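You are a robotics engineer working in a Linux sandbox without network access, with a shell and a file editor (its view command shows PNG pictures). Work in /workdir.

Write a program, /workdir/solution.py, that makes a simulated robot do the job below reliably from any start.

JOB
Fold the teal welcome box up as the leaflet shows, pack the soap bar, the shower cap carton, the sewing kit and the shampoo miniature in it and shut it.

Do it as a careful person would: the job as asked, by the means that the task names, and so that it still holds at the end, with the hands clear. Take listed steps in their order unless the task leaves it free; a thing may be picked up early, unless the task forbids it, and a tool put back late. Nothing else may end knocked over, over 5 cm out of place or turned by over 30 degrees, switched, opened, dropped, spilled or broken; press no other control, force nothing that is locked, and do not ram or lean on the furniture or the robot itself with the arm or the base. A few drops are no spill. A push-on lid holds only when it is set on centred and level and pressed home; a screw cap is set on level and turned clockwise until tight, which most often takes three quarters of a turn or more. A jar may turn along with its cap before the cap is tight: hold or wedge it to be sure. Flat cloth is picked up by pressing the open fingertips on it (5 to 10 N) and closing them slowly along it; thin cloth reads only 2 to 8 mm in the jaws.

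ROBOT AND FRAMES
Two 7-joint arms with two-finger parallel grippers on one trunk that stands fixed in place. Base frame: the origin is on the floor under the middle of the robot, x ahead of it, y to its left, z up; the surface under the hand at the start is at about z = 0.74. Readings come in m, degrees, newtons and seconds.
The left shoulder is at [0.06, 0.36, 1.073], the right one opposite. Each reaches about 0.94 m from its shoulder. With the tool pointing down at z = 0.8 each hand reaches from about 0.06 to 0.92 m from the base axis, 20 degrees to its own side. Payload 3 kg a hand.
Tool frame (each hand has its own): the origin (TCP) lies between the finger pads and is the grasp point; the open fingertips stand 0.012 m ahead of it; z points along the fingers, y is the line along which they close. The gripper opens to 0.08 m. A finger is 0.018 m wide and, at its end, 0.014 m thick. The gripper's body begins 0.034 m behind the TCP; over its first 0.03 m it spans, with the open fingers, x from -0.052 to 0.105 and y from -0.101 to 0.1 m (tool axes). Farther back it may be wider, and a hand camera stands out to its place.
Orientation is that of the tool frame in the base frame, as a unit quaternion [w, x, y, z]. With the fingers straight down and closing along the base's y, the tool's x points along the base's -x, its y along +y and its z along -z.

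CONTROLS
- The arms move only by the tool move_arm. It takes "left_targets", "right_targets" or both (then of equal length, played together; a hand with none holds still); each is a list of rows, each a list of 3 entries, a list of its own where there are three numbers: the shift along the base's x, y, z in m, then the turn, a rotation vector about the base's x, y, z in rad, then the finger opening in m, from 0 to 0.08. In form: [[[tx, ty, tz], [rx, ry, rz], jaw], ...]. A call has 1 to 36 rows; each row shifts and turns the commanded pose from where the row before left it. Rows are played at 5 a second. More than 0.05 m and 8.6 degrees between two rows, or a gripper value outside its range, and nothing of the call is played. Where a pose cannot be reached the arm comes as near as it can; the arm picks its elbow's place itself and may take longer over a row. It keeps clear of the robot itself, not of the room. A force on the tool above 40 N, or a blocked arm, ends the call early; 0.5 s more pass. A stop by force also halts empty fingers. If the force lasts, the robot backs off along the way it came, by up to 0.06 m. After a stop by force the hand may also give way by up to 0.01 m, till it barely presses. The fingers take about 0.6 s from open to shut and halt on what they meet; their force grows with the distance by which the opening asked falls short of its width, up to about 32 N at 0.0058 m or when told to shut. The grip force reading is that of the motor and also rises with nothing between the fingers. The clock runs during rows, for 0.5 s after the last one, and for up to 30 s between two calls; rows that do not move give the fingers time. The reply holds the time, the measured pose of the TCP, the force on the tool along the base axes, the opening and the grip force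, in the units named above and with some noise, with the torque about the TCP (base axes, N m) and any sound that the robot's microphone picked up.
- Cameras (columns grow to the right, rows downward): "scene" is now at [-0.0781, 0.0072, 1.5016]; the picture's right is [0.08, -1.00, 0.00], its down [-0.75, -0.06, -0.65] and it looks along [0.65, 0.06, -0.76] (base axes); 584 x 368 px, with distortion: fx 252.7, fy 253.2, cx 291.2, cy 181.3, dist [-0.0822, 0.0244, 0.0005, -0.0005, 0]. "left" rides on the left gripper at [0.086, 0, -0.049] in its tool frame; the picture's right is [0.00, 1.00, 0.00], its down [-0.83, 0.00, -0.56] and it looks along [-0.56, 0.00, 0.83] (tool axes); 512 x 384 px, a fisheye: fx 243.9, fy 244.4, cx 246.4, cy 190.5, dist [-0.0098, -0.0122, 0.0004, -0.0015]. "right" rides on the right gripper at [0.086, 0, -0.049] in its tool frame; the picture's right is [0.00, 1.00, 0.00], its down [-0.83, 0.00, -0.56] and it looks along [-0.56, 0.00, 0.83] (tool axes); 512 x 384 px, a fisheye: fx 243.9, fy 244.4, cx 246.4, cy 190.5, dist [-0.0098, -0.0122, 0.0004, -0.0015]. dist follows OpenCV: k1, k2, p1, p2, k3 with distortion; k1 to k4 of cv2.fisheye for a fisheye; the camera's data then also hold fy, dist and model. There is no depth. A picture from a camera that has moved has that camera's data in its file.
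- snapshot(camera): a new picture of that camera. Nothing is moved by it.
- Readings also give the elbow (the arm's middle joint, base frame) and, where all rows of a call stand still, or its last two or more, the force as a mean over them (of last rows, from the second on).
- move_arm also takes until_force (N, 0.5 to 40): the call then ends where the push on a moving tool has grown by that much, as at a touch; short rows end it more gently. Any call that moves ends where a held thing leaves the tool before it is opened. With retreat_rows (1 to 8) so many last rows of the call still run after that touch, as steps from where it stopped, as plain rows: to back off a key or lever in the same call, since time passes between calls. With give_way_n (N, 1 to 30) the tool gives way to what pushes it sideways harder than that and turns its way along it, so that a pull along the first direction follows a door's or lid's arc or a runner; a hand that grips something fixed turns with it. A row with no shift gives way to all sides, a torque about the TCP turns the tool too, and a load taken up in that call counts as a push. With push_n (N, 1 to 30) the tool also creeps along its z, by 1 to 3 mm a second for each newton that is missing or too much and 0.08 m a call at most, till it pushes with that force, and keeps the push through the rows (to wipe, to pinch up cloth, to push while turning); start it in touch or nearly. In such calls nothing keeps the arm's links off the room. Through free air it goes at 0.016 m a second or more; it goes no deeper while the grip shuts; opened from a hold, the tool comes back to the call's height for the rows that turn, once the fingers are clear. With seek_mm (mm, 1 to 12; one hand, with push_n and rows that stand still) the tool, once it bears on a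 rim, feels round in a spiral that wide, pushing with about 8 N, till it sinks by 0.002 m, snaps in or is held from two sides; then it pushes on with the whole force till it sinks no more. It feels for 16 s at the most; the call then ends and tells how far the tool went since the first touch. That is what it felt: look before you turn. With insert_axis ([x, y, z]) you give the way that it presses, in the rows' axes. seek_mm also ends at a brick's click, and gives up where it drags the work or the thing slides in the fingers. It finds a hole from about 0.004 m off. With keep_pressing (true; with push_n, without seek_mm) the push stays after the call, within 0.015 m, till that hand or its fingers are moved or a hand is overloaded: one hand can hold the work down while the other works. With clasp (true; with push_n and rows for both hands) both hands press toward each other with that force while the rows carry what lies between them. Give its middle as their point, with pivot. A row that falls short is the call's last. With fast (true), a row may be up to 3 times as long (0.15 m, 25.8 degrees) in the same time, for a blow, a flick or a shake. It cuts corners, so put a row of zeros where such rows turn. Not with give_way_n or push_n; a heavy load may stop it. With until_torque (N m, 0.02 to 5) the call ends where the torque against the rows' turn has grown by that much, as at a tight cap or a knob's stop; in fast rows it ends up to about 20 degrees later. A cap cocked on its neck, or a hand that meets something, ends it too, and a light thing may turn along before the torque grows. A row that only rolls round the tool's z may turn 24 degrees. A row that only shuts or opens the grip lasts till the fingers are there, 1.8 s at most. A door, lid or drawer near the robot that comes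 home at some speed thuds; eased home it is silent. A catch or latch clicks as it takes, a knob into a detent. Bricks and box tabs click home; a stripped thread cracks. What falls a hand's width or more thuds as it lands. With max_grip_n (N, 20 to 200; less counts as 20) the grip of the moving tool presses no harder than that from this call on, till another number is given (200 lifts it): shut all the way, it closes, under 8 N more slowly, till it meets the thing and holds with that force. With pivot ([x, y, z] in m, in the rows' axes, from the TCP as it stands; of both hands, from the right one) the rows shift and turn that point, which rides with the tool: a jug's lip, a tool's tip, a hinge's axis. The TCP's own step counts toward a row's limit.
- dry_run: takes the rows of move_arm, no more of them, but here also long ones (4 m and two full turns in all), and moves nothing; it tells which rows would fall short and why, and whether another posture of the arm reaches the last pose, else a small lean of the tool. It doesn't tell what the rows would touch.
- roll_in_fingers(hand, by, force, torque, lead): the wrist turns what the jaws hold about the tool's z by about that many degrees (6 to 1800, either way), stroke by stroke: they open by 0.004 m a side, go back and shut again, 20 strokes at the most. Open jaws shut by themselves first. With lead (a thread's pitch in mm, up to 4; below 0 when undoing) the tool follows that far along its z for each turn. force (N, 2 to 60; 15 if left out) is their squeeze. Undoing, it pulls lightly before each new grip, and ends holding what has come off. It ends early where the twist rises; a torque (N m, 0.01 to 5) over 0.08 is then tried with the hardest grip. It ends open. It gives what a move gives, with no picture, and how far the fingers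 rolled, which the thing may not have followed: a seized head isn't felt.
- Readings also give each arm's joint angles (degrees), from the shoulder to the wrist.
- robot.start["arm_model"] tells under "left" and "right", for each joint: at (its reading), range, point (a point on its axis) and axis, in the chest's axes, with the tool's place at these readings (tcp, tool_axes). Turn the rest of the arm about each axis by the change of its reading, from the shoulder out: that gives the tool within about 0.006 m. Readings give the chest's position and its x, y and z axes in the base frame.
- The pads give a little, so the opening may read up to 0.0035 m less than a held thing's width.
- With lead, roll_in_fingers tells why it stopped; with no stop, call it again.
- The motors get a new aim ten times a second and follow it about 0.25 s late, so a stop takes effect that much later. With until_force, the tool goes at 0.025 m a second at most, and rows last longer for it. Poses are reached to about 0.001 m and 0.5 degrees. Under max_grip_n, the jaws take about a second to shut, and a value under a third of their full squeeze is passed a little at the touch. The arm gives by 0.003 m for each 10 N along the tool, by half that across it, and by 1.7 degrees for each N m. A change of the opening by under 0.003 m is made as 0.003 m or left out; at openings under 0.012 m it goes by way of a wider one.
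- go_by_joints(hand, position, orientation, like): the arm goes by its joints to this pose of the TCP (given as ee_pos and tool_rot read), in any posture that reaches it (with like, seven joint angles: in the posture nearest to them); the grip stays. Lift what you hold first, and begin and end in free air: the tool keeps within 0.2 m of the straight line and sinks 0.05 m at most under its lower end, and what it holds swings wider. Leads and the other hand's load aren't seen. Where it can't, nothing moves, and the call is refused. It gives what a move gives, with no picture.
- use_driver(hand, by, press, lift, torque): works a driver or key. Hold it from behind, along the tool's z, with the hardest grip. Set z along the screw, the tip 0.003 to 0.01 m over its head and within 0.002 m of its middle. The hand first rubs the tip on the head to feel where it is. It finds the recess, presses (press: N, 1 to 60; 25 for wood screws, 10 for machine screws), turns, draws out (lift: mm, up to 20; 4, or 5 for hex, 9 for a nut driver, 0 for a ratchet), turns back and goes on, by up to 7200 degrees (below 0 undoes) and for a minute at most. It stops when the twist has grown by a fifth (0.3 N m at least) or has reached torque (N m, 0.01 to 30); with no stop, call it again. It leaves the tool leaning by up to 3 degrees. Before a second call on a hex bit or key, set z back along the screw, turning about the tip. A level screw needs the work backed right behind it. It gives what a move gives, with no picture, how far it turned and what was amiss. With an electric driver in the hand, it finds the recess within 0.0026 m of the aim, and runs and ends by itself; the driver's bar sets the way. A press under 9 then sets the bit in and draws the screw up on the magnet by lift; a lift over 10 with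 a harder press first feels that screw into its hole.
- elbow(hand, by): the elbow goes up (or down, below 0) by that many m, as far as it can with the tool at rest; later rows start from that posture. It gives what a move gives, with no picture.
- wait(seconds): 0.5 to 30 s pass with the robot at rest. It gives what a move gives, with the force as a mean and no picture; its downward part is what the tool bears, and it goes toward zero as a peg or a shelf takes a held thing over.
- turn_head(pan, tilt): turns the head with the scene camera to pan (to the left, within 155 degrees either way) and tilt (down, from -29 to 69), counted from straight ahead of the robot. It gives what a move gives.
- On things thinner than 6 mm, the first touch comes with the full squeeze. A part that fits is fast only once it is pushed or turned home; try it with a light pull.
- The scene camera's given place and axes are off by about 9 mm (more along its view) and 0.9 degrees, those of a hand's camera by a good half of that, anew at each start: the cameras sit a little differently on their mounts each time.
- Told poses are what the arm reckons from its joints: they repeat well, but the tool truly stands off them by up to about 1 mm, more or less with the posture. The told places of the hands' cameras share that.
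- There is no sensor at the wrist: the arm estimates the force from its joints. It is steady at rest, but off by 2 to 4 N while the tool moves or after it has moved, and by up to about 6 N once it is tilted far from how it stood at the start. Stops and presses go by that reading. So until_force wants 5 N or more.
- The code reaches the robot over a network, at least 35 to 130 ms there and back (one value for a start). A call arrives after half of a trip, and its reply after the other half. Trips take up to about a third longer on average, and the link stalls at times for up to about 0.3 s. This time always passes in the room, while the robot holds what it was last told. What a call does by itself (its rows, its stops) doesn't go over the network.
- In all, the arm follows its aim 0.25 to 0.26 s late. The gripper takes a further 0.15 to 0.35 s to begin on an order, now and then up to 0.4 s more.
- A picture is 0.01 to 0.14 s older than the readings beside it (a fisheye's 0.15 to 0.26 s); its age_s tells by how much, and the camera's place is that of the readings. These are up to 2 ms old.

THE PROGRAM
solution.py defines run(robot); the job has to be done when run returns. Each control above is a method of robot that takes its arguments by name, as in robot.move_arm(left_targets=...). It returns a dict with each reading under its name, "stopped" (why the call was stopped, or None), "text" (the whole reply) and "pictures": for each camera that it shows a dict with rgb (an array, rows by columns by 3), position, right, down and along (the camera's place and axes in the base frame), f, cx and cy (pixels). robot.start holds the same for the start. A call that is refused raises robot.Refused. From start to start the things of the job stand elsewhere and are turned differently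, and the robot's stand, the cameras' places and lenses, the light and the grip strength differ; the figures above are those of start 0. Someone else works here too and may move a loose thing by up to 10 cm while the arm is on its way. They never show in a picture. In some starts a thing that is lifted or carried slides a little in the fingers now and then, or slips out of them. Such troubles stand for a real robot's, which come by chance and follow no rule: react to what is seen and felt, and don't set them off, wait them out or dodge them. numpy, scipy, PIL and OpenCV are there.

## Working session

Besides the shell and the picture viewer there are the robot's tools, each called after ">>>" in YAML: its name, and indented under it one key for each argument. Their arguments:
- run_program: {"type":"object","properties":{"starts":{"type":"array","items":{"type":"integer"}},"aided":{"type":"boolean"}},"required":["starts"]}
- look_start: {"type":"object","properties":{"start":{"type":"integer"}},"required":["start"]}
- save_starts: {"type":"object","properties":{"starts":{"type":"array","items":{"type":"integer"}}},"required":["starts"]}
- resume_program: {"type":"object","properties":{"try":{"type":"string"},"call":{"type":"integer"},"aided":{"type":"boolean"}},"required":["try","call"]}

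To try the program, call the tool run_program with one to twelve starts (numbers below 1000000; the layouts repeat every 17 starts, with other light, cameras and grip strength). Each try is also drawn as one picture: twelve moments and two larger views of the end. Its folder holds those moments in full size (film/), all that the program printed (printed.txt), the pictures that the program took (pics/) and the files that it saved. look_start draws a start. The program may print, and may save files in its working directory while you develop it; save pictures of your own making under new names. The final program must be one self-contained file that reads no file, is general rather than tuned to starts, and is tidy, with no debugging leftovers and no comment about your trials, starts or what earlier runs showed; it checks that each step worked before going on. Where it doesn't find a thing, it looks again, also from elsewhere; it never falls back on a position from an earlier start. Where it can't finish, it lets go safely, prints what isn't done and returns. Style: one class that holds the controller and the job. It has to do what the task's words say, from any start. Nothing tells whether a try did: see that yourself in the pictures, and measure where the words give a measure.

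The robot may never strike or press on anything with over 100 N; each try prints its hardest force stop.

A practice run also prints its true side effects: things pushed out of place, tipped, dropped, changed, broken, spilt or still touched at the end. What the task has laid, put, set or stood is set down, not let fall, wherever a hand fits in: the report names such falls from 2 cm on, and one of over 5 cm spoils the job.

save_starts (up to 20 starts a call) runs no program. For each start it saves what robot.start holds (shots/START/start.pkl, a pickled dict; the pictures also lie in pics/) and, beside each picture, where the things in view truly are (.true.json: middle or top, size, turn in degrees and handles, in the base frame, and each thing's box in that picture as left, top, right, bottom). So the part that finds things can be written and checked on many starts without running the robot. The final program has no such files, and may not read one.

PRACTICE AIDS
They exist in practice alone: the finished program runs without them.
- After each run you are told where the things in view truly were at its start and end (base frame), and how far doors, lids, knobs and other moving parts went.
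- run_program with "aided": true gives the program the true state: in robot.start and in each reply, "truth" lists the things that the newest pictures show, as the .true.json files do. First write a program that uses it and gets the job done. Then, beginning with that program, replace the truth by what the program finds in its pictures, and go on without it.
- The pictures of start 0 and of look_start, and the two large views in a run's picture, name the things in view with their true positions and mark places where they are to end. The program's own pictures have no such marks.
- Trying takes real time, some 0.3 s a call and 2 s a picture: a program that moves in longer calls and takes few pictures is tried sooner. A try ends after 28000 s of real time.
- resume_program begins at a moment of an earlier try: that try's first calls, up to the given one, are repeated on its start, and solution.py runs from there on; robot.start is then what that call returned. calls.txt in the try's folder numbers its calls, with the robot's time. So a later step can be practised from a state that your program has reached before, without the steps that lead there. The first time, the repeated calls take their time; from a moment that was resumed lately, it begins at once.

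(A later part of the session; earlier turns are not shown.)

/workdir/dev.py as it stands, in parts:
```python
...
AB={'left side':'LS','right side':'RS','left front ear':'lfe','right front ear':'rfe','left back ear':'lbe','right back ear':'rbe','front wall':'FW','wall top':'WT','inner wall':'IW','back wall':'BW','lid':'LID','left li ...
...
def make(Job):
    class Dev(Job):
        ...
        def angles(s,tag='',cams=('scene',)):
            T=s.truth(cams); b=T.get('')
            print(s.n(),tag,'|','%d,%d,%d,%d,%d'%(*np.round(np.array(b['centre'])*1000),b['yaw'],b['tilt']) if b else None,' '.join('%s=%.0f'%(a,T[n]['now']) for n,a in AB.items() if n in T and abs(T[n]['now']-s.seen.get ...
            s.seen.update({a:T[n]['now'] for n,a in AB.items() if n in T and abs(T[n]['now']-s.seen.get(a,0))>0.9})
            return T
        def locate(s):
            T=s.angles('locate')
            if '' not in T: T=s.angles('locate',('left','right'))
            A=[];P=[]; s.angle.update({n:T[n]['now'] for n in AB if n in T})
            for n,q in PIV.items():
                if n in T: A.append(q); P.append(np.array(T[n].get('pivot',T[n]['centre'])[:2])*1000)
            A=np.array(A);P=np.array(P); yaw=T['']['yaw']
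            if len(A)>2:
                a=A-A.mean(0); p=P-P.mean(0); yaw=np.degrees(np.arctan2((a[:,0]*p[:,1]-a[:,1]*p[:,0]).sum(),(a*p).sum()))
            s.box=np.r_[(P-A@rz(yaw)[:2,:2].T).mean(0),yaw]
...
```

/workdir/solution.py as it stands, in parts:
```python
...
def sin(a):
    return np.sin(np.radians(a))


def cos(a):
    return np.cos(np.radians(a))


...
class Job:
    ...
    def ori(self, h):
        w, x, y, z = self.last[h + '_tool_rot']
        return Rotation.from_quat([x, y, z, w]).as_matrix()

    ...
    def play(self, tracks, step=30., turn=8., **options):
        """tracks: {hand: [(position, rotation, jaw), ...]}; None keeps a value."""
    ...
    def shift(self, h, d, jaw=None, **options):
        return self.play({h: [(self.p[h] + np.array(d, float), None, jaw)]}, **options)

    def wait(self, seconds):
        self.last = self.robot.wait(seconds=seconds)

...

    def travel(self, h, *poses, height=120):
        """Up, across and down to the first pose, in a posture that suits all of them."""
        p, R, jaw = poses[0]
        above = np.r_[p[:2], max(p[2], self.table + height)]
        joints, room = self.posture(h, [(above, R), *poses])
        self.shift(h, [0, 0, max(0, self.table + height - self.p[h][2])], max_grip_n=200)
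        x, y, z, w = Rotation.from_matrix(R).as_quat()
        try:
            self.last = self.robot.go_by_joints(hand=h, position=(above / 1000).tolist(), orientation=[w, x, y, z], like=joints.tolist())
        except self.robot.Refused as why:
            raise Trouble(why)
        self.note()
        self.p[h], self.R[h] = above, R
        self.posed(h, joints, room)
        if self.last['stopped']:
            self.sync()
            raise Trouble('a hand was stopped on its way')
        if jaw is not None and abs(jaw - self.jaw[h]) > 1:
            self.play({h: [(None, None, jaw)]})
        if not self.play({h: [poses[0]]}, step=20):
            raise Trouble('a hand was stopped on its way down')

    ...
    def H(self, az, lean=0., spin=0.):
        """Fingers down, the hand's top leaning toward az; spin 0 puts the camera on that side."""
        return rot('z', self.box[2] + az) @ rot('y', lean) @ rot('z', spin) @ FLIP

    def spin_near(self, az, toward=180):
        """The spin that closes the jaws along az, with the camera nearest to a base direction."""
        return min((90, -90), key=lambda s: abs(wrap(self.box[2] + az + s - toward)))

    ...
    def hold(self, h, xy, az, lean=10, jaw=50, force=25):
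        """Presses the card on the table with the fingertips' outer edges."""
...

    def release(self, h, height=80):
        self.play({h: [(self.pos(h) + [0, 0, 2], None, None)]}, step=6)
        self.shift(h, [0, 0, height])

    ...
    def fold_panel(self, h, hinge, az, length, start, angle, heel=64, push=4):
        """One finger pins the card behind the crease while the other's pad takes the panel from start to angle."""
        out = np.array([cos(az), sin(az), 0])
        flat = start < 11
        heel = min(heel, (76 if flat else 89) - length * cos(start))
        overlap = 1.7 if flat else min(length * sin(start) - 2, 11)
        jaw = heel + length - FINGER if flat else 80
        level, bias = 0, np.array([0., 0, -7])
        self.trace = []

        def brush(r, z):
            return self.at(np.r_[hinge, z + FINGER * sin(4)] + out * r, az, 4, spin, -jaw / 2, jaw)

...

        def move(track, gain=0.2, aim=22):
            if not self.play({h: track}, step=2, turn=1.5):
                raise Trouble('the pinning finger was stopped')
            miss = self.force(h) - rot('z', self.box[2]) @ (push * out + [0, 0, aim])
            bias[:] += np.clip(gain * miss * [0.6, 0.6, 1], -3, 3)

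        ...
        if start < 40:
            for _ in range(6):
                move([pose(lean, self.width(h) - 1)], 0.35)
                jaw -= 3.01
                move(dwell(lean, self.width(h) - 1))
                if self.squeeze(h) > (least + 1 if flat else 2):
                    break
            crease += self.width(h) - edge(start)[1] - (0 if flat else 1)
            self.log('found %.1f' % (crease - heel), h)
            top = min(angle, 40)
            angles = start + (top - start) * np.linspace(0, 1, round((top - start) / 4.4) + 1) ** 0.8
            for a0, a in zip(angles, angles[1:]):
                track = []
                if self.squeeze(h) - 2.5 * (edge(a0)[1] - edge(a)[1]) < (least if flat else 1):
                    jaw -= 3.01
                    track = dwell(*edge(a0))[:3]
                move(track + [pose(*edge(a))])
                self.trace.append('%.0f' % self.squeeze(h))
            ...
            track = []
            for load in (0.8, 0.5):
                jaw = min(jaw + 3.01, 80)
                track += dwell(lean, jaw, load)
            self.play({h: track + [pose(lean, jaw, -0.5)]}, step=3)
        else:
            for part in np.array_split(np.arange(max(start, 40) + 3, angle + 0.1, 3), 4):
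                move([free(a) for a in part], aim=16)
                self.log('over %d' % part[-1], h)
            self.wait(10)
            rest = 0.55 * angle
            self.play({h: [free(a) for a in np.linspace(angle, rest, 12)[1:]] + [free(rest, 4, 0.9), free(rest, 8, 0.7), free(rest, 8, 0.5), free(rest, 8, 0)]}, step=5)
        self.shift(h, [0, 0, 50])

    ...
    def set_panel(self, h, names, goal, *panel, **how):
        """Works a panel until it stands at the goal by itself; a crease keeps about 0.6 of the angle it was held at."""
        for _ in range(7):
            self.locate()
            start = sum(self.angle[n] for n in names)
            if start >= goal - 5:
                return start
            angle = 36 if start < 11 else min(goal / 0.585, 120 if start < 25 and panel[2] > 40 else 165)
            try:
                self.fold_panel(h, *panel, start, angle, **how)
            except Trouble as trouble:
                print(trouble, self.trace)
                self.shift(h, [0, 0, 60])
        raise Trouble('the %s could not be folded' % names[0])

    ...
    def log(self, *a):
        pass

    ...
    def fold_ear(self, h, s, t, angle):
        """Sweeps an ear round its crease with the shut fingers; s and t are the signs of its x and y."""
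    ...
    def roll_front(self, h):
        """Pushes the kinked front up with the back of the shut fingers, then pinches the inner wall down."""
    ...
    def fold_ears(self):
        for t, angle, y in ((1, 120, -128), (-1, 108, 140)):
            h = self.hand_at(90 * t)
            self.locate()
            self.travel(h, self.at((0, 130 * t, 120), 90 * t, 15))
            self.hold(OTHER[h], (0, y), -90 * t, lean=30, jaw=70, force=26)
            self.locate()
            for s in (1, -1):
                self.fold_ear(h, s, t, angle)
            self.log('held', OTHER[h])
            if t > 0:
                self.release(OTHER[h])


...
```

```bash
cd /workdir; grep -v 'locate.*  ?$' log.txt
```

```text
#11 found -0.3 R [106.4  -0.3   1.7] F[ 6.4  0.5 23.1] w61.7 g8 | 558,-141,741,-161,0  ?
#20 lifted 8 7 7 6 11 10 9 6 R [103.   -0.3  13.2] F[ 4.9 -0.9 22.3] w58.6 g6 | 559,-141,741,-161,0 RS=30 ?
#24 locate | 559,-140,742,-161,0 RS=13 ?
   ! #33 stopped in row 3 (right hand): the force on the tool passed its limit at 40 N (the readings are from after the stop); the commanded pose is now the measured one
the pinning finger was stopped []
   ! #44 stopped in row 3 (right hand): the force on the tool passed its limit at 40 N (the readings are from after the stop); the commanded pose is now the measured one
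the pinning finger was stopped []
#58 found -1.9 R [99.3  0.1  1.7] F[ 3.7 -0.3 18.1] w74.4 g9 | 557,-141,741,-161,0  ?
#65 lifted 8 6 5 3 10 7 R [96.7  0.4 10.2] F[ 5.7 -2.7 20.3] w70.7 g7 | 557,-141,741,-161,0 RS=37 ?
#67 over 61 R [91.2  0.4 17.1] F[ 7.1  1.5 24. ] w63.5 g5 | 557,-141,741,-161,0 RS=60 ?
#69 over 82 R [83.6  0.2 20.3] F[-0.3 -1.8 18.1] w51.8 g0 | 557,-141,741,-161,0 RS=85 ?
#71 over 100 R [77.2  0.4 21.8] F[ 2.  -2.8 20.3] w42.8 g0 | 557,-141,741,-161,0 RS=102 ?
   ! #72 stopped in row 6 (right hand): the force on the tool passed its limit at 40 N (the readings are from after the stop); the commanded pose is now the measured one
the pinning finger was stopped ['8', '6', '5', '3', '10', '7']
#74 locate | 595,-131,742,-162,0 RS=57 ?
#81 over 81 R [74.6  0.1 17.2] F[ 4.3  1.3 16.5] w66.0 g0 | 598,-130,741,-162,0 RS=81 ?
#83 over 105 R [66.4  0.1 18. ] F[ 5.3  1.2 18.1] w50.8 g0 | 598,-130,741,-162,0 RS=105 ?
#85 over 129 R [60.9  0.1 16.1] F[ 3.8  0.6 19.1] w38.1 g0 | 598,-130,741,-162,0 RS=127 ?
#87 over 153 R [57.6  0.1 12.8] F[ 5.4  0.3 23.9] w27.6 g5 | 598,-130,741,-162,0 RS=147 rfe=-28 rbe=-28 ?
#91 locate | 597,-131,742,-162,0 RS=90 rfe=-27 rbe=-27 ?
#104 found -1.5 R [-107.1    0.1    1.9] F[-2.6  0.7 20.5] w60.5 g13 | 595,-132,741,-162,0  ?
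#113 lifted 12 11 10 9 8 7 5 12 R [-103.1    0.3   14.5] F[-2.2  0.8 22.6] w57.0 g12 | 594,-132,741,-162,0 LS=33 ?
#117 locate | 593,-133,742,-162,0 LS=14 ?
   posture right [ 12.  43.  11.  95. -11.  44. -79.] room 9 [ 12.  43.  12.  95. -12.  44. -79.]
#127 found -1.9 R [-98.9   0.2   2.1] F[-0.1 -0.4 22.1] w74.4 g3 | 593,-133,741,-162,0  ?
#134 lifted 6 4 3 1 11 8 R [-96.1   0.2  10.3] F[-5.  -0.9 21.6] w70.1 g8 | 593,-133,741,-162,0 LS=39 ?
#136 over 61 R [-90.5   0.2  17. ] F[-6.2  0.7 21.5] w62.9 g2 | 593,-133,741,-162,0 LS=62 ?
#138 over 82 R [-83.1   0.1  20. ] F[-4.6  2.7 21.9] w52.4 g0 | 593,-133,741,-162,0 LS=85 ?
#140 over 100 R [-77.    0.2  21.7] F[-3.7 -0.4 20.3] w42.2 g0 | 593,-133,741,-162,0 LS=103 ?
#142 over 118 R [-71.4   0.6  23. ] F[-9.7 -2.2 25.3] w31.0 g1 | 591,-134,741,-162,0 LS=116 ?
#146 locate | 592,-134,742,-162,0 LS=68 ?
#153 over 91 R [-74.5  -0.3  19.1] F[-4.6 -0.1 14.7] w59.8 g0 | 571,-136,741,-160,0 LS=56 ?
#155 over 112 R [-67.5  -0.3  18.1] F[-4.8  0.1 17. ] w45.6 g0 | 571,-136,741,-160,0 LS=87 ?
#157 over 133 R [-62.8  -0.3  15.2] F[-4.7  0.4 17.4] w34.1 g0 | 572,-136,741,-160,0 LS=102 ?
#159 over 154 R [-59.3  -0.3  10.7] F[-1.7  0.5 17.9] w25.7 g0 | 570,-136,741,-160,0 LS=112 ?
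#163 locate | 568,-138,742,-160,0 LS=68 ?
#170 over 91 R [-73.3   0.1  18.5] F[-4.1  0.1 16.8] w59.5 g0 | 567,-137,741,-160,0 LS=93 ?
#172 over 112 R [-66.8  -0.2  17.5] F[-7.3 -0.4 17.2] w45.3 g0 | 568,-137,741,-160,0 LS=114 ?
#174 over 133 R [-62.   -0.2  15.5] F[-7.2  0.9 16.9] w34.4 g0 | 568,-137,741,-160,0 LS=135 lfe=-2 lbe=-2 ?
#176 over 154 R [-60.3  -0.5  13.2] F[-3.2  1.3 21.6] w27.3 g4 | 567,-137,741,-160,0 LS=147 lfe=-23 lbe=-23 ?
#180 locate | 564,-139,742,-159,0 LS=91 lfe=-29 lbe=-29 ?
#186 clamped R [-137.1  -39.9   21.8] F[-0.1 -0.7  0.3] w2.8 g31 | 564,-138,742,-160,0 LS=90 ?
#190 carried R [-95.8   0.4  71.8] F[-0.4 -1.4 -1. ] w29.8 g0 | 539,-189,742,-160,0  ?
   posture right [ -2.  -3.  11. 165.   4.  10.  -4.] room 9 [  1.  -3.   8. 165.   2.  10.  -3.]
#209 ear R [62.4 36.2  7.3] F[-0.9  0.1 -0.1] w0.0 g24 | 539,-190,742,-160,0 RS=87 rbe=140 ?
#216 ear R [-62.3  35.7   6.9] F[-0.1  1.6 -0.8] w0.0 g24 | 539,-190,742,-160,0 LS=88 lbe=140 ?
#218 held L [  -1.2 -121.2    7.2] F[ 0.8 -2.  24.7] w70.1 g0 | 539,-190,742,-160,0 lbe=83 ?
#233 locate | 539,-190,742,-160,0 rbe=83 ?
#240 ear L [ 59.6 -44.2   7.5] F[-1.3  0.4  0.2] w0.0 g24 | 539,-190,742,-160,0 rfe=125 ?
#247 ear L [-59.  -44.3   7. ] F[-0.5 -1.6  0.8] w0.0 g24 | 540,-190,742,-160,0 lfe=122 ?
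#249 held R [  0.4 132.7   7.2] F[ 1.5 -1.1 27.2] w70.1 g0 | 540,-190,742,-160,0 lfe=72 ?
end #249 421.2
```

```bash
cd /workdir; python - <<'E'
s=open('solution.py').read()
s=s.replace("flat = start < 11\n","flat = angle < 50\n        start *= not flat\n")
s=s.replace("def move(track, gain=0.2, aim=22):\n            if not self.play({h: track}, step=2, turn=1.5):","def move(track, gain=0.2, aim=21 if flat else 15):\n            if not self.play({h: track}, step=2, turn=1.5, max_grip_n=20):")
s=s.replace("aim=16)","aim=13)").replace(", height=80)",")").replace("height=120):","height=130):")
s=s.replace("angle = 36 if start < 11 else","angle = 36 + start / 2 if start < 11 or goal < 30 else")
s=s.replace("(-1, 108, 140)","(-1, 124, 140)").replace("(1, 120, -128)","(1, 122, -128)")
s=s.replace("                self.log('over %d' % part[-1], h)\n","").replace("            self.log('found %.1f' % (crease - heel), h)\n","")
s=s.replace("            self.wait(10)\n            rest =","            self.wait(10)\n            self.log('over', h)\n            rest =")
open('solution.py','w').write(s)
E
cat > exp.py <<'E'
j.n0=249; j.locate()
h='left'
for s in (1,-1): j.fold_ear(h,s,-1,124)
j.watch=('FW','WT','IW')
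az=-90; spin=j.spin_near(az)
j.set_panel(h,['inner wall','wall top'],19,np.array([0,-100.2]),az,45.8,push=8)
j.release('right',20)
j.hold('right',(0,88),90,lean=30,jaw=70,force=26)
j.locate()
j.watch=('FW','WT','IW','rfe','lfe'); j.cams=('scene','right')
back,pad,pose,face=j.roll_front(h)
u=lambda a:np.array([cos(a),sin(a)])
def pt(top,b,s,a=91): return [0,1.5]+41*u(a)+6.9*u(a+top)+s*u(a+b)+1.5*u(a+b-90)
up=[back(*w) for w in [(0,20,6,13,0),(6,34,6,13,0),(16,42,8,13,4),(30,46,10,13,9),(45,48,12,13,12),(60,50,15,13,12),(75,50,18,13,8),(88,50,20,13,2),(92,55,22,13,0)]]
j.travel(h,back(0,16,6,13,0,10),*up[::3],pose([0,45],-12,0,0))
j.play({h:up},step=4); j.log('up',h)
for top,b,d in [(42,68,1),(50,78,3),(58,88,5),(66,96,6),(72,102,7)]:
    j.play({h:[pose(pt(top,b,33)-[0,d],89-b,6.5+14,13)]},step=2); j.log('flat %d %d'%(top,b),h)
E
python fake.py
```

```text
TypeError('Job.release() takes 2 positional arguments but 3 were given') [('<module>', 7)] 
end #266 0.0
```

>>> resume_program:
  try: "056_start9"
  call: 249
  aided: true

```text
start 9: the program ran to its end; ended at 476 s after 16 calls; force stops 3, the hardest at 40 N; side effects: welcome box lid is still touched; picture: runs/057_start9/film.png
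truly, at the start (base frame, m): teal welcome box middle [0.556, -0.142, 0.741], turned -161.0 degrees; soap bar middle [0.689, 0.364, 0.752], turned -16.0 degrees; teal welcome box inside top [0.556, -0.143, 0.743], turned -161.0 degrees; shower cap carton middle [0.778, 0.333, 0.752], turned -25.0 degrees; sewing kit middle [0.662, 0.285, 0.752], turned -23.0 degrees; shampoo miniature middle [0.748, 0.254, 0.752], turned -14.0 degrees; teal welcome box back wall middle [0.582, -0.217, 0.741], turned to -0.0 degrees (shut 90.0, open 0.0); teal welcome box left side middle [0.666, -0.103, 0.741], turned to 0.0 degrees (shut 90.0, open 0.0); teal welcome box front wall middle [0.53, -0.066, 0.741], turned to -0.0 degrees (shut 90.0, open 0.0); teal welcome box left back ear middle [0.692, -0.178, 0.741], turned to 0.0 degrees (shut 90.0, open 0.0); teal welcome box lid middle [0.606, -0.287, 0.741], turned to -0.0 degrees (shut 90.0, open 0.0); teal welcome box right side middle [0.445, -0.18, 0.741], turned to 0.0 degrees (shut 90.0, open 0.0); teal welcome box right back ear middle [0.471, -0.255, 0.741], turned to 0.0 degrees (shut 90.0, open 0.0); teal welcome box wall top middle [0.522, -0.044, 0.741], turned to 0.0 degrees (shut 90.0, open 0.0); teal welcome box left lid wing middle [0.708, -0.255, 0.741], turned to 0.0 degrees (shut 90.0, open 0.0); teal welcome box left front ear middle [0.64, -0.026, 0.741], turned to -0.0 degrees (shut 90.0, open 0.0)
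truly, at the end (base frame, m): teal welcome box middle [0.54, -0.19, 0.742], turned -160.0 degrees; soap bar middle [0.689, 0.364, 0.752], turned -16.0 degrees; teal welcome box inside top [0.54, -0.191, 0.743], turned -160.0 degrees; shower cap carton middle [0.778, 0.333, 0.752], turned -25.0 degrees; sewing kit middle [0.662, 0.285, 0.752], turned -23.0 degrees; shampoo miniature middle [0.748, 0.254, 0.752], turned -14.0 degrees; teal welcome box lid middle [0.592, -0.335, 0.741], turned to 0.0 degrees (shut 90.0, open 0.0); teal welcome box back wall middle [0.567, -0.265, 0.741], turned to -0.0 degrees (shut 90.0, open 0.0); teal welcome box left front ear middle [0.588, -0.112, 0.764], turned to 87.7 degrees (shut 90.0, open 0.0); teal welcome box lid flap middle [0.616, -0.401, 0.741], turned to 0.0 degrees (shut 90.0, open 0.0); teal welcome box front wall middle [0.512, -0.115, 0.742], turned to 0.0 degrees (shut 90.0, open 0.0); teal welcome box wall top middle [0.504, -0.092, 0.742], turned to -0.2 degrees (shut 90.0, open 0.0); teal welcome box left side middle [0.632, -0.156, 0.762], turned to 85.7 degrees (shut 90.0, open 0.0); teal welcome box right lid wing middle [0.493, -0.373, 0.742], turned to 0.1 degrees (shut 90.0, open 0.0); teal welcome box right back ear middle [0.489, -0.27, 0.764], turned to 83.1 degrees (shut 90.0, open 0.0); teal welcome box left lid wing middle [0.694, -0.3, 0.742], turned to 0.1 degrees (shut 90.0, open 0.0)
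truly, parts that move: teal welcome box back wall turns from 90 (shut) to 0 (open) degrees: -0 at the start, -0 to 0.1 on the way, -0 at the end; teal welcome box left side turns from 90 (shut) to 0 (open) degrees: 0 at the start, 0 to 153.3 on the way, 85.7 at the end; teal welcome box front wall turns from 90 (shut) to 0 (open) degrees: -0 at the start, -0 to 0.1 on the way, 0 at the end; teal welcome box left back ear turns from 90 (shut) to 0 (open) degrees: 0 at the start, -55.2 to 140.8 on the way, 83 at the end; teal welcome box lid turns from 90 (shut) to 0 (open) degrees: -0 at the start, -0 to -0 on the way, 0 at the end; teal welcome box right side turns from 90 (shut) to 0 (open) degrees: 0 at the start, 0 to 152.1 on the way, 85.6 at the end; teal welcome box right back ear turns from 90 (shut) to 0 (open) degrees: 0 at the start, -50.9 to 140.4 on the way, 83.1 at the end; teal welcome box wall top turns from 90 (shut) to 0 (open) degrees: 0 at the start, -0.2 to 0 on the way, -0.2 at the end
```

```bash
cd /workdir; grep -v 'locate.*  ?$' log.txt
```

```text
#250 locate | 540,-190,742,-160,0 LS=87 lfe=72 lbe=83 rbe=83 ?
#256 ear L [ 64.  -33.4   6.7] F[-1.6 -0.3  1.1] w0.0 g24 | 540,-190,742,-160,0 RS=86 rfe=147 ?
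#263 ear L [-64.5 -33.1   6.7] F[-1.  -0.7  1.3] w0.0 g25 | 540,-190,742,-160,0 lfe=147 ?
#265 locate | 540,-190,742,-160,0 LS=86 lfe=88 ?IW
KeyError('inner wall') [('<module>', 6), ('set_panel', 311), ('<genexpr>', 311)] 
end #265 476.3
```

```bash
cd /workdir; python - <<'E'
s=open('solution.py').read()
s=s.replace("    def release(self, h):","    def release(self, h, height=80):")
print(s[s.index("    def release"):s.index("    def release")+300])
s=open('dev.py').read()
s=s.replace("            if '' not in T: T=s.angles('locate',('left','right'))","            if '' not in T or any(a in s.watch and n not in T for n,a in AB.items()): T={**T,**s.angles('locate',('left','right'))}")
s=s.replace("j.n0=0;","j.n0=0; j.angle={n:0 for n in AB};")
open('dev.py','w').write(s)
E
grep -n "def release" solution.py; python fake.py
```

```text
    def release(self, h, height=80):
        self.play({h: [(self.pos(h) + [0, 0, 2], None, None)]}, step=6)
        self.shift(h, [0, 0, height])

    def width(self, h):
        return self.last[h + '_grip_width'] * 1000

    def squeeze(self, h):
        return self.last[h + '_grasp_force']

    
201:    def release(self, h):
TypeError('Job.release() takes 2 positional arguments but 3 were given') [('<module>', 7)] 
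end #266 0.0
```

```bash
cd /workdir; sed -i 's/    def release(self, h):/    def release(self, h, height=80):/' solution.py; python fake.py
```

```text
#297 flat 72 102 L [  0.  -39.4  36.2] F[ 0.  0. 25.] w13.0 g10 | 510,-190,741,170,0  ?
end #297 0.0
```

>>> resume_program:
  try: "056_start9"
  call: 249
  aided: true

```text
start 9: the program ran to its end; ended at 619 s after 115 calls; force stops 0; side effects: welcome box inner is still touched; welcome box back is still touched; picture: runs/058_start9/film.png
truly, at the start (base frame, m): teal welcome box middle [0.556, -0.142, 0.741], turned -161.0 degrees; soap bar middle [0.689, 0.364, 0.752], turned -16.0 degrees; teal welcome box inside top [0.556, -0.143, 0.743], turned -161.0 degrees; shower cap carton middle [0.778, 0.333, 0.752], turned -25.0 degrees; sewing kit middle [0.662, 0.285, 0.752], turned -23.0 degrees; shampoo miniature middle [0.748, 0.254, 0.752], turned -14.0 degrees; teal welcome box back wall middle [0.582, -0.217, 0.741], turned to -0.0 degrees (shut 90.0, open 0.0); teal welcome box left side middle [0.666, -0.103, 0.741], turned to 0.0 degrees (shut 90.0, open 0.0); teal welcome box front wall middle [0.53, -0.066, 0.741], turned to -0.0 degrees (shut 90.0, open 0.0); teal welcome box left back ear middle [0.692, -0.178, 0.741], turned to 0.0 degrees (shut 90.0, open 0.0); teal welcome box lid middle [0.606, -0.287, 0.741], turned to -0.0 degrees (shut 90.0, open 0.0); teal welcome box right side middle [0.445, -0.18, 0.741], turned to 0.0 degrees (shut 90.0, open 0.0); teal welcome box right back ear middle [0.471, -0.255, 0.741], turned to 0.0 degrees (shut 90.0, open 0.0); teal welcome box wall top middle [0.522, -0.044, 0.741], turned to 0.0 degrees (shut 90.0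, open 0.0); teal welcome box left lid wing middle [0.708, -0.255, 0.741], turned to 0.0 degrees (shut 90.0, open 0.0); teal welcome box left front ear middle [0.64, -0.026, 0.741], turned to -0.0 degrees (shut 90.0, open 0.0)
truly, at the end (base frame, m): teal welcome box middle [0.539, -0.19, 0.741], turned -160.0 degrees; teal welcome box inside top [0.54, -0.192, 0.743], turned -160.0 degrees; teal welcome box inner wall middle [0.529, -0.161, 0.781], turned to 9.3 degrees (shut 90.0, open 0.0); teal welcome box back wall middle [0.566, -0.265, 0.741], turned to -0.1 degrees (shut 90.0, open 0.0); teal welcome box wall top middle [0.521, -0.139, 0.783], turned to 85.8 degrees (shut 90.0, open 0.0); teal welcome box front wall middle [0.519, -0.135, 0.762], turned to 90.7 degrees (shut 90.0, open 0.0); teal welcome box lid middle [0.592, -0.336, 0.742], turned to 0.2 degrees (shut 90.0, open 0.0); teal welcome box left back ear middle [0.629, -0.221, 0.762], turned to 82.9 degrees (shut 90.0, open 0.0); teal welcome box right front ear middle [0.454, -0.164, 0.763], turned to 93.7 degrees (shut 90.0, open 0.0); teal welcome box right back ear middle [0.49, -0.271, 0.762], turned to 83.0 degrees (shut 90.0, open 0.0); teal welcome box left front ear middle [0.587, -0.114, 0.762], turned to 90.2 degrees (shut 90.0, open 0.0); teal welcome box right side middle [0.448, -0.223, 0.762], turned to 88.7 degrees (shut 90.0, open 0.0); teal welcome box left side middle [0.63, -0.158, 0.762], turned to 88.9 degrees (shut 90.0, open 0.0); teal welcome box left lid wing middle [0.693, -0.302, 0.742], turned to 0.1 degrees (shut 90.0, open 0.0); teal welcome box right lid wing middle [0.492, -0.374, 0.742], turned to 0.1 degrees (shut 90.0, open 0.0); teal welcome box lid flap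 middle [0.615, -0.401, 0.742], turned to 0.0 degrees (shut 90.0, open 0.0)
truly, parts that move: teal welcome box back wall turns from 90 (shut) to 0 (open) degrees: -0 at the start, -0.1 to 6.2 on the way, -0.1 at the end; teal welcome box left side turns from 90 (shut) to 0 (open) degrees: 0 at the start, 0 to 88.9 on the way, 88.9 at the end; teal welcome box front wall turns from 90 (shut) to 0 (open) degrees: -0 at the start, -0 to 90.8 on the way, 90.7 at the end; teal welcome box left back ear turns from 90 (shut) to 0 (open) degrees: 0 at the start, 0 to 83 on the way, 82.9 at the end; teal welcome box lid turns from 90 (shut) to 0 (open) degrees: -0 at the start, -0 to 0.2 on the way, 0.2 at the end; teal welcome box right side turns from 90 (shut) to 0 (open) degrees: 0 at the start, 0 to 88.7 on the way, 88.7 at the end; teal welcome box right back ear turns from 90 (shut) to 0 (open) degrees: 0 at the start, 0 to 83.1 on the way, 83 at the end; teal welcome box wall top turns from 90 (shut) to 0 (open) degrees: 0 at the start, -0.2 to 85.8 on the way, 85.8 at the end
```

```bash
cd /workdir; grep -v 'locate.*  ?$' log.txt | tail -n +4
```

```text
#265 locate | 540,-190,742,-160,0 lfe=88 ?
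#283 lifted 7 7 6 6 13 12 10 9 L [  -0.1 -111.4   15.3] F[-1.1 -9.3 20.2] w58.3 g9 | 540,-190,742,-160,0 WT=19 IW=15 ?
#287 locate | 540,-190,742,-160,0 WT=6 IW=-1 ?
#306 lifted 8 8 6 5 11 9 7 6 11 L [   0.1 -110.2   16.5] F[-0.7 -4.8 18.9] w57.0 g11 | 540,-190,742,-160,0 WT=28 IW=14 ?
#310 locate | 540,-190,742,-160,0 WT=11 IW=-1 ?
#328 lifted 11 9 8 6 4 10 7 4 8 L [  -0.4 -108.    17.2] F[-1.4 -5.2 20.1] w55.8 g8 | 540,-190,742,-160,0 WT=38 IW=12 ?
#332 locate | 540,-190,742,-160,0 WT=18 IW=-0 ?
#349 up L [  0.3 -44.8  60.2] F[-2.8 -2.   2. ] w13.3 g0 | 539,-190,743,-160,1 lfe=90 rfe=92 FW=91 WT=49 IW=8 BW=1 ?
#352 flat 42 68 L [ -0.1 -42.7  53.1] F[ 0.1 -3.2  2.8] w13.0 g0 | 539,-190,741,-160,0 WT=56 IW=10 BW=-0 ?
#355 flat 50 78 L [  0.1 -40.7  49.5] F[-2.6 -3.9  3.6] w13.0 g0 | 539,-190,741,-160,0 rfe=94 WT=66 ?
#358 flat 58 88 L [  0.  -39.4  45.6] F[-1.4 -2.4  6.6] w13.0 g0 | 539,-190,741,-160,0 LS=88 RS=88 WT=78 ?
#361 flat 66 96 L [  0.1 -38.6  43.4] F[-0.2 -3.8  7.6] w13.0 g0 | 539,-190,741,-160,0 RS=89 WT=86 ?
   ! #362 left hand out of reach, approached as far as the arm can: row 1 (row 1: the arm would meet the other arm; short by 0.002 m and 3.0 degrees)
#364 flat 72 102 L [  0.1 -38.6  43.2] F[ 0.2 -4.2  7.5] w13.0 g0 | 539,-190,741,-160,0  ?
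end #364 618.9
```

```bash
cd /workdir; cat > exp.py <<'E'
j.n0=358; j.locate()
h='left'
j.watch=('FW','WT','IW','rfe','lfe'); j.cams=('scene','right')
back,pad,pose,face=j.roll_front(h)
print(j.spin_near(-90), j.ori(h)[:,0])
u=lambda a:np.array([cos(a),sin(a)])
def pt(top,b,s,a=91): return [0,1.5]+41*u(a)+6.9*u(a+top)+s*u(a+b)+1.5*u(a+b-90)
for b,s,lean,d in [(94,19,0,2),(105,19,2,2),(120,21,4,2),(135,24,4,1),(150,27,3,1),(160,29,2,0),(170,30,0,0),(180,30,0,0),(190,30,0,0)]:
    q=pt(76,b,s); w=(3-q[0])/cos(lean)
    j.play({h:[pose(q-[0,d+k],lean,w/2,w) for k in (-0.6,-0.4,-0.2,0)]},step=2,max_grip_n=20); j.log('pad %d'%b,h)
j.wait(3); j.log('held',h)
j.play({h:[(None,None,30)]}); j.log('open',h)
j.shift(h,[0,0,60]); j.log('free',h)
j.wait(5); j.log('free',h)
E
python fake.py
```

```text
#405 free L [  0.  -59.1  74.3] F[ 0.  0. 25.] w30.0 g10 | 510,-190,741,170,0  ?
end #405 0.0
```

>>> resume_program:
  try: "058_start9"
  call: 358
  aided: true

```text
start 9: the program ran to its end; ended at 654 s after 40 calls; force stops 5, the hardest at 44 N; side effects: welcome box back is still touched; welcome box right back ear is still touched; welcome box left back ear is still touched; picture: runs/059_start9/film.png
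truly, at the start (base frame, m): teal welcome box middle [0.556, -0.142, 0.741], turned -161.0 degrees; soap bar middle [0.689, 0.364, 0.752], turned -16.0 degrees; teal welcome box inside top [0.556, -0.143, 0.743], turned -161.0 degrees; shower cap carton middle [0.778, 0.333, 0.752], turned -25.0 degrees; sewing kit middle [0.662, 0.285, 0.752], turned -23.0 degrees; shampoo miniature middle [0.748, 0.254, 0.752], turned -14.0 degrees; teal welcome box back wall middle [0.582, -0.217, 0.741], turned to -0.0 degrees (shut 90.0, open 0.0); teal welcome box left side middle [0.666, -0.103, 0.741], turned to 0.0 degrees (shut 90.0, open 0.0); teal welcome box front wall middle [0.53, -0.066, 0.741], turned to -0.0 degrees (shut 90.0, open 0.0); teal welcome box left back ear middle [0.692, -0.178, 0.741], turned to 0.0 degrees (shut 90.0, open 0.0); teal welcome box lid middle [0.606, -0.287, 0.741], turned to -0.0 degrees (shut 90.0, open 0.0); teal welcome box right side middle [0.445, -0.18, 0.741], turned to 0.0 degrees (shut 90.0, open 0.0); teal welcome box right back ear middle [0.471, -0.255, 0.741], turned to 0.0 degrees (shut 90.0, open 0.0); teal welcome box wall top middle [0.522, -0.044, 0.741], turned to 0.0 degrees (shut 90.0, open 0.0); teal welcome box left lid wing middle [0.708, -0.255, 0.741], turned to 0.0 degrees (shut 90.0, open 0.0); teal welcome box left front ear middle [0.64, -0.026, 0.741], turned to -0.0 degrees (shut 90.0, open 0.0)
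truly, at the end (base frame, m): teal welcome box middle [0.546, -0.202, 0.741], turned -160.0 degrees; teal welcome box inside top [0.547, -0.203, 0.743], turned -160.0 degrees; teal welcome box back wall middle [0.573, -0.277, 0.741], turned to -0.0 degrees (shut 90.0, open 0.0); teal welcome box inner wall middle [0.521, -0.13, 0.799], turned to 1.4 degrees (shut 90.0, open 0.0); teal welcome box wall top middle [0.518, -0.123, 0.777], turned to 56.2 degrees (shut 90.0, open 0.0); teal welcome box left back ear middle [0.635, -0.231, 0.762], turned to 84.9 degrees (shut 90.0, open 0.0); teal welcome box right back ear middle [0.497, -0.281, 0.762], turned to 84.4 degrees (shut 90.0, open 0.0); teal welcome box lid middle [0.598, -0.347, 0.742], turned to 0.2 degrees (shut 90.0, open 0.0); teal welcome box front wall middle [0.522, -0.134, 0.758], turned to 51.8 degrees (shut 90.0, open 0.0); teal welcome box right front ear middle [0.461, -0.172, 0.762], turned to 87.8 degrees (shut 90.0, open 0.0); teal welcome box left front ear middle [0.594, -0.124, 0.762], turned to 87.5 degrees (shut 90.0, open 0.0); teal welcome box left side middle [0.637, -0.169, 0.762], turned to 90.0 degrees (shut 90.0, open 0.0); teal welcome box right side middle [0.455, -0.234, 0.762], turned to 90.0 degrees (shut 90.0, open 0.0); teal welcome box left lid wing middle [0.7, -0.313, 0.742], turned to 0.1 degrees (shut 90.0, open 0.0); teal welcome box right lid wing middle [0.498, -0.385, 0.742], turned to 0.1 degrees (shut 90.0, open 0.0); teal welcome box lid flap middle [0.622, -0.413, 0.742], turned to 0.0 degrees (shut 90.0, open 0.0)
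truly, parts that move: teal welcome box back wall turns from 90 (shut) to 0 (open) degrees: -0 at the start, -0.1 to 6.2 on the way, -0 at the end; teal welcome box left side turns from 90 (shut) to 0 (open) degrees: 0 at the start, 0 to 90.1 on the way, 90 at the end; teal welcome box front wall turns from 90 (shut) to 0 (open) degrees: -0 at the start, -0 to 90.8 on the way, 51.8 at the end; teal welcome box left back ear turns from 90 (shut) to 0 (open) degrees: 0 at the start, 0 to 84.9 on the way, 84.9 at the end; teal welcome box lid turns from 90 (shut) to 0 (open) degrees: -0 at the start, -0 to 0.3 on the way, 0.2 at the end; teal welcome box right side turns from 90 (shut) to 0 (open) degrees: 0 at the start, 0 to 90.1 on the way, 90 at the end; teal welcome box right back ear turns from 90 (shut) to 0 (open) degrees: 0 at the start, 0 to 84.4 on the way, 84.4 at the end; teal welcome box wall top turns from 90 (shut) to 0 (open) degrees: 0 at the start, -0.2 to 95.2 on the way, 56.2 at the end
```

```bash
cd /workdir; grep -v 'locate.*  ?$' log.txt
```

```text
#359 locate | 539,-190,741,-160,0 LS=88 RS=88 lfe=90 rfe=94 lbe=83 rbe=83 FW=91 WT=78 IW=10 ?
90 [-0.9 -0.3 -0. ]
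#362 pad 94 L [  0.4 -46.   43.8] F[0.9 1.5 9.2] w29.1 g0 | 539,-190,741,-160,0 lfe=89 rfe=89 FW=83 WT=90 IW=8 ?
#365 pad 105 L [  0.2 -45.   44.2] F[ 1.2 -0.6 16.3] w29.1 g0 | 539,-190,741,-160,0 rfe=90 FW=84 IW=5 ?
#368 pad 120 L [  0.3 -43.2  44.9] F[ 1.7  0.3 26.9] w29.1 g0 | 539,-190,741,-160,0 lfe=90 rfe=92 FW=87 WT=88 IW=2 ?
#371 pad 135 L [  0.3 -42.   44.7] F[ 3.6  0.4 36.7] w28.8 g0 | 539,-190,741,-160,0 lfe=92 rfe=94 FW=89 ?
   ! #372 stopped in row 3 (left hand): the force on the tool passed its limit at 44 N (the readings are from after the stop); the commanded pose is now the measured one
#374 pad 150 L [ -0.5 -41.8  45. ] F[ 0.2 -0.1  5.2] w24.8 g0 | 541,-192,741,-160,0 RS=89 lfe=90 rfe=90 WT=83 IW=5 ?
   ! #375 stopped in row 14 (left hand): the force on the tool passed its limit at 41 N (the readings are from after the stop); the commanded pose is now the measured one
#377 pad 160 L [ -1.1 -42.   44.9] F[-2.2  0.8  3.1] w20.8 g0 | 542,-195,741,-160,0 FW=87 WT=85 ?
   ! #378 stopped in row 14 (left hand): the force on the tool passed its limit at 42 N (the readings are from after the stop); the commanded pose is now the measured one
#380 pad 170 L [ -1.9 -43.7  44.4] F[-1.5  0.8  3.8] w17.0 g0 | 543,-196,741,-160,0 FW=84 WT=90 ?
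   ! #381 stopped in row 14 (left hand): the force on the tool passed its limit at 41 N (the readings are from after the stop); the commanded pose is now the measured one
#383 pad 180 L [ -2.3 -46.8  44.1] F[-0.9  1.   4.9] w12.1 g0 | 544,-196,741,-160,0 LS=90 RS=90 FW=80 WT=94 ?
   ! #384 stopped in row 14 (left hand): the force on the tool passed its limit at 41 N (the readings are from after the stop); the commanded pose is now the measured one
#386 pad 190 L [ -2.6 -48.9  44. ] F[-0.6  0.4  4.5] w5.9 g0 | 544,-196,741,-160,0 FW=78 ?
#389 held L [ -2.6 -48.7  44. ] F[-0.6  0.3  4.9] w5.9 g0 | 544,-196,741,-160,0  ?
#392 open L [ -2.7 -49.   44.1] F[-0.8 -0.7  3.1] w29.5 g0 | 544,-196,741,-160,0 FW=91 WT=84 IW=4 ?
   ! #393 left hand out of reach, approached as far as the arm can: row 2 (row 2: the arm would meet the other arm; short by 0.015 m and 0.0 degrees)
#395 free L [ -2.8 -48.8  89.3] F[-0.7  0.4  1.2] w29.8 g0 | 546,-202,741,-160,0 lfe=88 rfe=88 lbe=85 rbe=84 FW=52 WT=56 IW=2 ?
#398 free L [ -2.7 -48.8  89.1] F[-0.7  0.5  1.2] w29.8 g0 | 546,-202,741,-160,0  ?
end #398 653.8
```

```bash
cd /workdir; cat > exp.py <<'E'
j.n0=358; j.locate()
h='left'
j.watch=('FW','WT','IW','rfe','lfe'); j.cams=('scene','right')
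back,pad,pose,face=j.roll_front(h)
u=lambda a:np.array([cos(a),sin(a)])
def pt(top,b,s,a=91): return [0,1.5]+41*u(a)+6.9*u(a+top)+s*u(a+b)+1.5*u(a+b-90)
for b,s,lean,d,c in [(86,21,2,0,14),(92,21,10,0,14),(105,21,10,1,7),(120,22,8,1,4),(135,24,5,1,3),(150,27,3,1,3),(160,29,2,0,3),(170,30,0,0,2),(180,30,0,0,2),(190,30,0,0,2)]:
    q=pt(80,b,s); w=(c-q[0])/cos(lean)
    ok=j.play({h:[pose(q-[0,d+k],lean,w/2,w) for k in (-0.6,-0.4,-0.2,0)]},step=2,max_grip_n=20); j.log('pad %d'%b,h)
    if not ok: break
    if b==120: j.shift('right',j.H(90,45)@[0,0,-70])
j.wait(3); j.log('held',h)
j.play({h:[(None,None,30)]}); j.log('open',h)
j.shift(h,[0,0,60]); j.log('free',h)
j.wait(5); j.log('free',h)
E
python fake.py
```

```text
#409 free L [ -0.  -58.6  73.8] F[ 0.  0. 25.] w30.0 g10 | 510,-190,741,170,0  ?
end #409 0.0
```

>>> resume_program:
  try: "058_start9"
  call: 358
  aided: true

```text
start 9: the program ran to its end; ended at 646 s after 35 calls; force stops 0; side effects: welcome box front is still touched; welcome box inner is still touched; picture: runs/060_start9/film.png
truly, at the start (base frame, m): teal welcome box middle [0.556, -0.142, 0.741], turned -161.0 degrees; soap bar middle [0.689, 0.364, 0.752], turned -16.0 degrees; teal welcome box inside top [0.556, -0.143, 0.743], turned -161.0 degrees; shower cap carton middle [0.778, 0.333, 0.752], turned -25.0 degrees; sewing kit middle [0.662, 0.285, 0.752], turned -23.0 degrees; shampoo miniature middle [0.748, 0.254, 0.752], turned -14.0 degrees; teal welcome box back wall middle [0.582, -0.217, 0.741], turned to -0.0 degrees (shut 90.0, open 0.0); teal welcome box left side middle [0.666, -0.103, 0.741], turned to 0.0 degrees (shut 90.0, open 0.0); teal welcome box front wall middle [0.53, -0.066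, 0.741], turned to -0.0 degrees (shut 90.0, open 0.0); teal welcome box left back ear middle [0.692, -0.178, 0.741], turned to 0.0 degrees (shut 90.0, open 0.0); teal welcome box lid middle [0.606, -0.287, 0.741], turned to -0.0 degrees (shut 90.0, open 0.0); teal welcome box right side middle [0.445, -0.18, 0.741], turned to 0.0 degrees (shut 90.0, open 0.0); teal welcome box right back ear middle [0.471, -0.255, 0.741], turned to 0.0 degrees (shut 90.0, open 0.0); teal welcome box wall top middle [0.522, -0.044, 0.741], turned to 0.0 degrees (shut 90.0, open 0.0); teal welcome box left lid wing middle [0.708, -0.255, 0.741], turned to 0.0 degrees (shut 90.0, open 0.0); teal welcome box left front ear middle [0.64, -0.026, 0.741], turned to -0.0 degrees (shut 90.0, open 0.0)
truly, at the end (base frame, m): teal welcome box middle [0.537, -0.183, 0.782], turned -160.0 degrees; soap bar middle [0.689, 0.364, 0.752], turned -16.0 degrees; teal welcome box inside top [0.537, -0.185, 0.783], turned -160.0 degrees; shower cap carton middle [0.778, 0.333, 0.752], turned -25.0 degrees; sewing kit middle [0.662, 0.285, 0.752], turned -23.0 degrees; shampoo miniature middle [0.748, 0.254, 0.752], turned -14.0 degrees; teal welcome box wall top middle [0.52, -0.135, 0.835], turned to 83.5 degrees (shut 90.0, open 0.0); teal welcome box inner wall middle [0.526, -0.153, 0.822], turned to 42.4 degrees (shut 90.0, open 0.0); teal welcome box front wall middle [0.518, -0.13, 0.814], turned to 83.5 degrees (shut 90.0, open 0.0); teal welcome box lid middle [0.587, -0.326, 0.755], turned to 1.3 degrees (shut 90.0, open 0.0); teal welcome box back wall middle [0.563, -0.257, 0.766], turned to 1.5 degrees (shut 90.0, open 0.0); teal welcome box left front ear middle [0.586, -0.112, 0.813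], turned to 89.2 degrees (shut 90.0, open 0.0); teal welcome box right front ear middle [0.453, -0.159, 0.813], turned to 89.3 degrees (shut 90.0, open 0.0); teal welcome box lid flap middle [0.611, -0.391, 0.744], turned to 0.0 degrees (shut 90.0, open 0.0); teal welcome box left back ear middle [0.626, -0.217, 0.79], turned to 82.8 degrees (shut 90.0, open 0.0); teal welcome box right back ear middle [0.488, -0.265, 0.79], turned to 82.9 degrees (shut 90.0, open 0.0)
truly, parts that move: teal welcome box back wall turns from 90 (shut) to 0 (open) degrees: -0 at the start, -0 to 1.5 on the way, 1.5 at the end; teal welcome box left side turns from 90 (shut) to 0 (open) degrees: 0 at the start, 0 to 90.9 on the way, 90.9 at the end; teal welcome box front wall turns from 90 (shut) to 0 (open) degrees: -0 at the start, -0 to 90.7 on the way, 83.5 at the end; teal welcome box left back ear turns from 90 (shut) to 0 (open) degrees: 0 at the start, 0 to 82.9 on the way, 82.8 at the end; teal welcome box lid turns from 90 (shut) to 0 (open) degrees: -0 at the start, -0 to 1.3 on the way, 1.3 at the end; teal welcome box right side turns from 90 (shut) to 0 (open) degrees: 0 at the start, 0 to 91.1 on the way, 91.1 at the end; teal welcome box right back ear turns from 90 (shut) to 0 (open) degrees: 0 at the start, 0 to 83 on the way, 82.9 at the end; teal welcome box wall top turns from 90 (shut) to 0 (open) degrees: 0 at the start, 0 to 97.9 on the way, 83.5 at the end
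```

```bash
cd /workdir; grep -v 'locate.*  ?$' log.txt
```

```text
#359 locate | 539,-190,741,-160,0 RS=88 lfe=90 rfe=94 lbe=83 rbe=83 FW=91 WT=78 IW=10 ?
#362 pad 86 L [  0.3 -50.9  45. ] F[-0.9  1.8  3. ] w42.2 g0 | 539,-190,741,-160,0 lfe=88 rfe=88 FW=78 WT=91 IW=9 ?
#365 pad 92 L [  0.6 -51.4  39.9] F[-1.2  1.8  4.8] w42.2 g1 | 539,-190,741,-160,0 RS=89 WT=94 ?
#368 pad 105 L [  0.3 -48.   36.6] F[-0.1 -1.1  7.2] w35.7 g1 | 539,-190,741,-160,0 RS=90 FW=82 IW=12 ?
#371 pad 120 L [  0.2 -46.9  33.9] F[ 0.7 -3.1 11.5] w33.5 g6 | 539,-190,741,-160,0 lfe=92 rfe=92 FW=84 IW=18 ?
#375 pad 135 L [ -0.2 -46.6  27.2] F[ 0.4 -1.   9.1] w28.8 g2 | 540,-191,741,-160,0 LS=91 RS=91 lfe=89 FW=87 IW=35 ?
#378 pad 150 L [ -0.1 -48.5  19. ] F[-2.   0.5  5.7] w23.6 g2 | 539,-191,742,-160,0 rfe=90 FW=88 WT=98 IW=50 ?
   ! #379 stopped in row 5 (left hand): the held thing left the tool; the commanded pose is now the measured one
#381 pad 160 L [ -0.  -49.5  16.7] F[-1.4  1.9  3.2] w21.7 g4 | 539,-191,742,-160,0 IW=56 ?lfe
#384 held L [ -0.3 -49.7  16.7] F[-1.3  1.8  2.4] w21.7 g4 | 539,-191,742,-160,0  ?lfe
#387 open L [ -0.3 -49.1  18.2] F[-1.2  2.1  4.1] w29.8 g1 | 539,-189,742,-160,0 WT=96 IW=46 ?lfe
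#390 free L [ -0.4 -49.7  76.8] F[-1.1  0.8  0.2] w30.4 g2 | 537,-183,781,-160,11 FW=84 WT=84 IW=42 BW=2 LID=1 ?
#393 free L [ -0.4 -49.7  77.7] F[-1.   0.9 -0.2] w30.4 g2 | 537,-183,782,-160,12  ?
end #393 645.3
```

```bash
cd /workdir; cat > exp.py <<'E'
j.n0=358; j.locate()
h='left'
j.watch=('FW','WT','IW','rfe','lfe'); j.cams=('scene','right')
back,pad,pose,face=j.roll_front(h)
u=lambda a:np.array([cos(a),sin(a)])
def pt(top,b,s,a=91): return [0,1.5]+41*u(a)+6.9*u(a+top)+s*u(a+b)+1.5*u(a+b-90)
def go(track,**k):
    for _ in range(3):
        if j.play({h:track},step=2,**k) or 'left the tool' not in j.last['text']: return
for b,s,lean,d,c in [(86,21,2,0,14),(92,23,10,0,14),(105,23,10,1,7),(120,23,8,1,4),(135,24,5,1,3),(150,27,0,1,3)]:
    q=pt(80,b,s); w=(c-q[0])/cos(lean)
    go([pose(q-[0,d+k],lean,w/2,w) for k in (-0.6,-0.4,-0.2,0)],max_grip_n=20)
    if b==120: j.shift('right',j.H(90,45)@[0,0,-70])
j.log('150',h)
for w,lean,z in [(20,0,18),(16.5,1,18),(13,2,18),(9.5,3,18),(6,3,18),(0,2,18)]:
    go([pose([-max(w,10)+2,z+k],lean,max(w,10)/2,w) for k in (-0.6,-0.4,-0.2,0,0.1,0)],max_grip_n=32); j.log('w %d'%w,h)
j.wait(3); j.log('held',h)
j.play({h:[(None,None,22)]}); j.log('open',h)
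j.wait(3); j.log('open',h)
E
python fake.py
```

```text
#402 open L [ -0.  -56.2  17.8] F[ 0.  0. 25.] w22.0 g10 | 510,-190,741,170,0  ?
end #402 0.0
```

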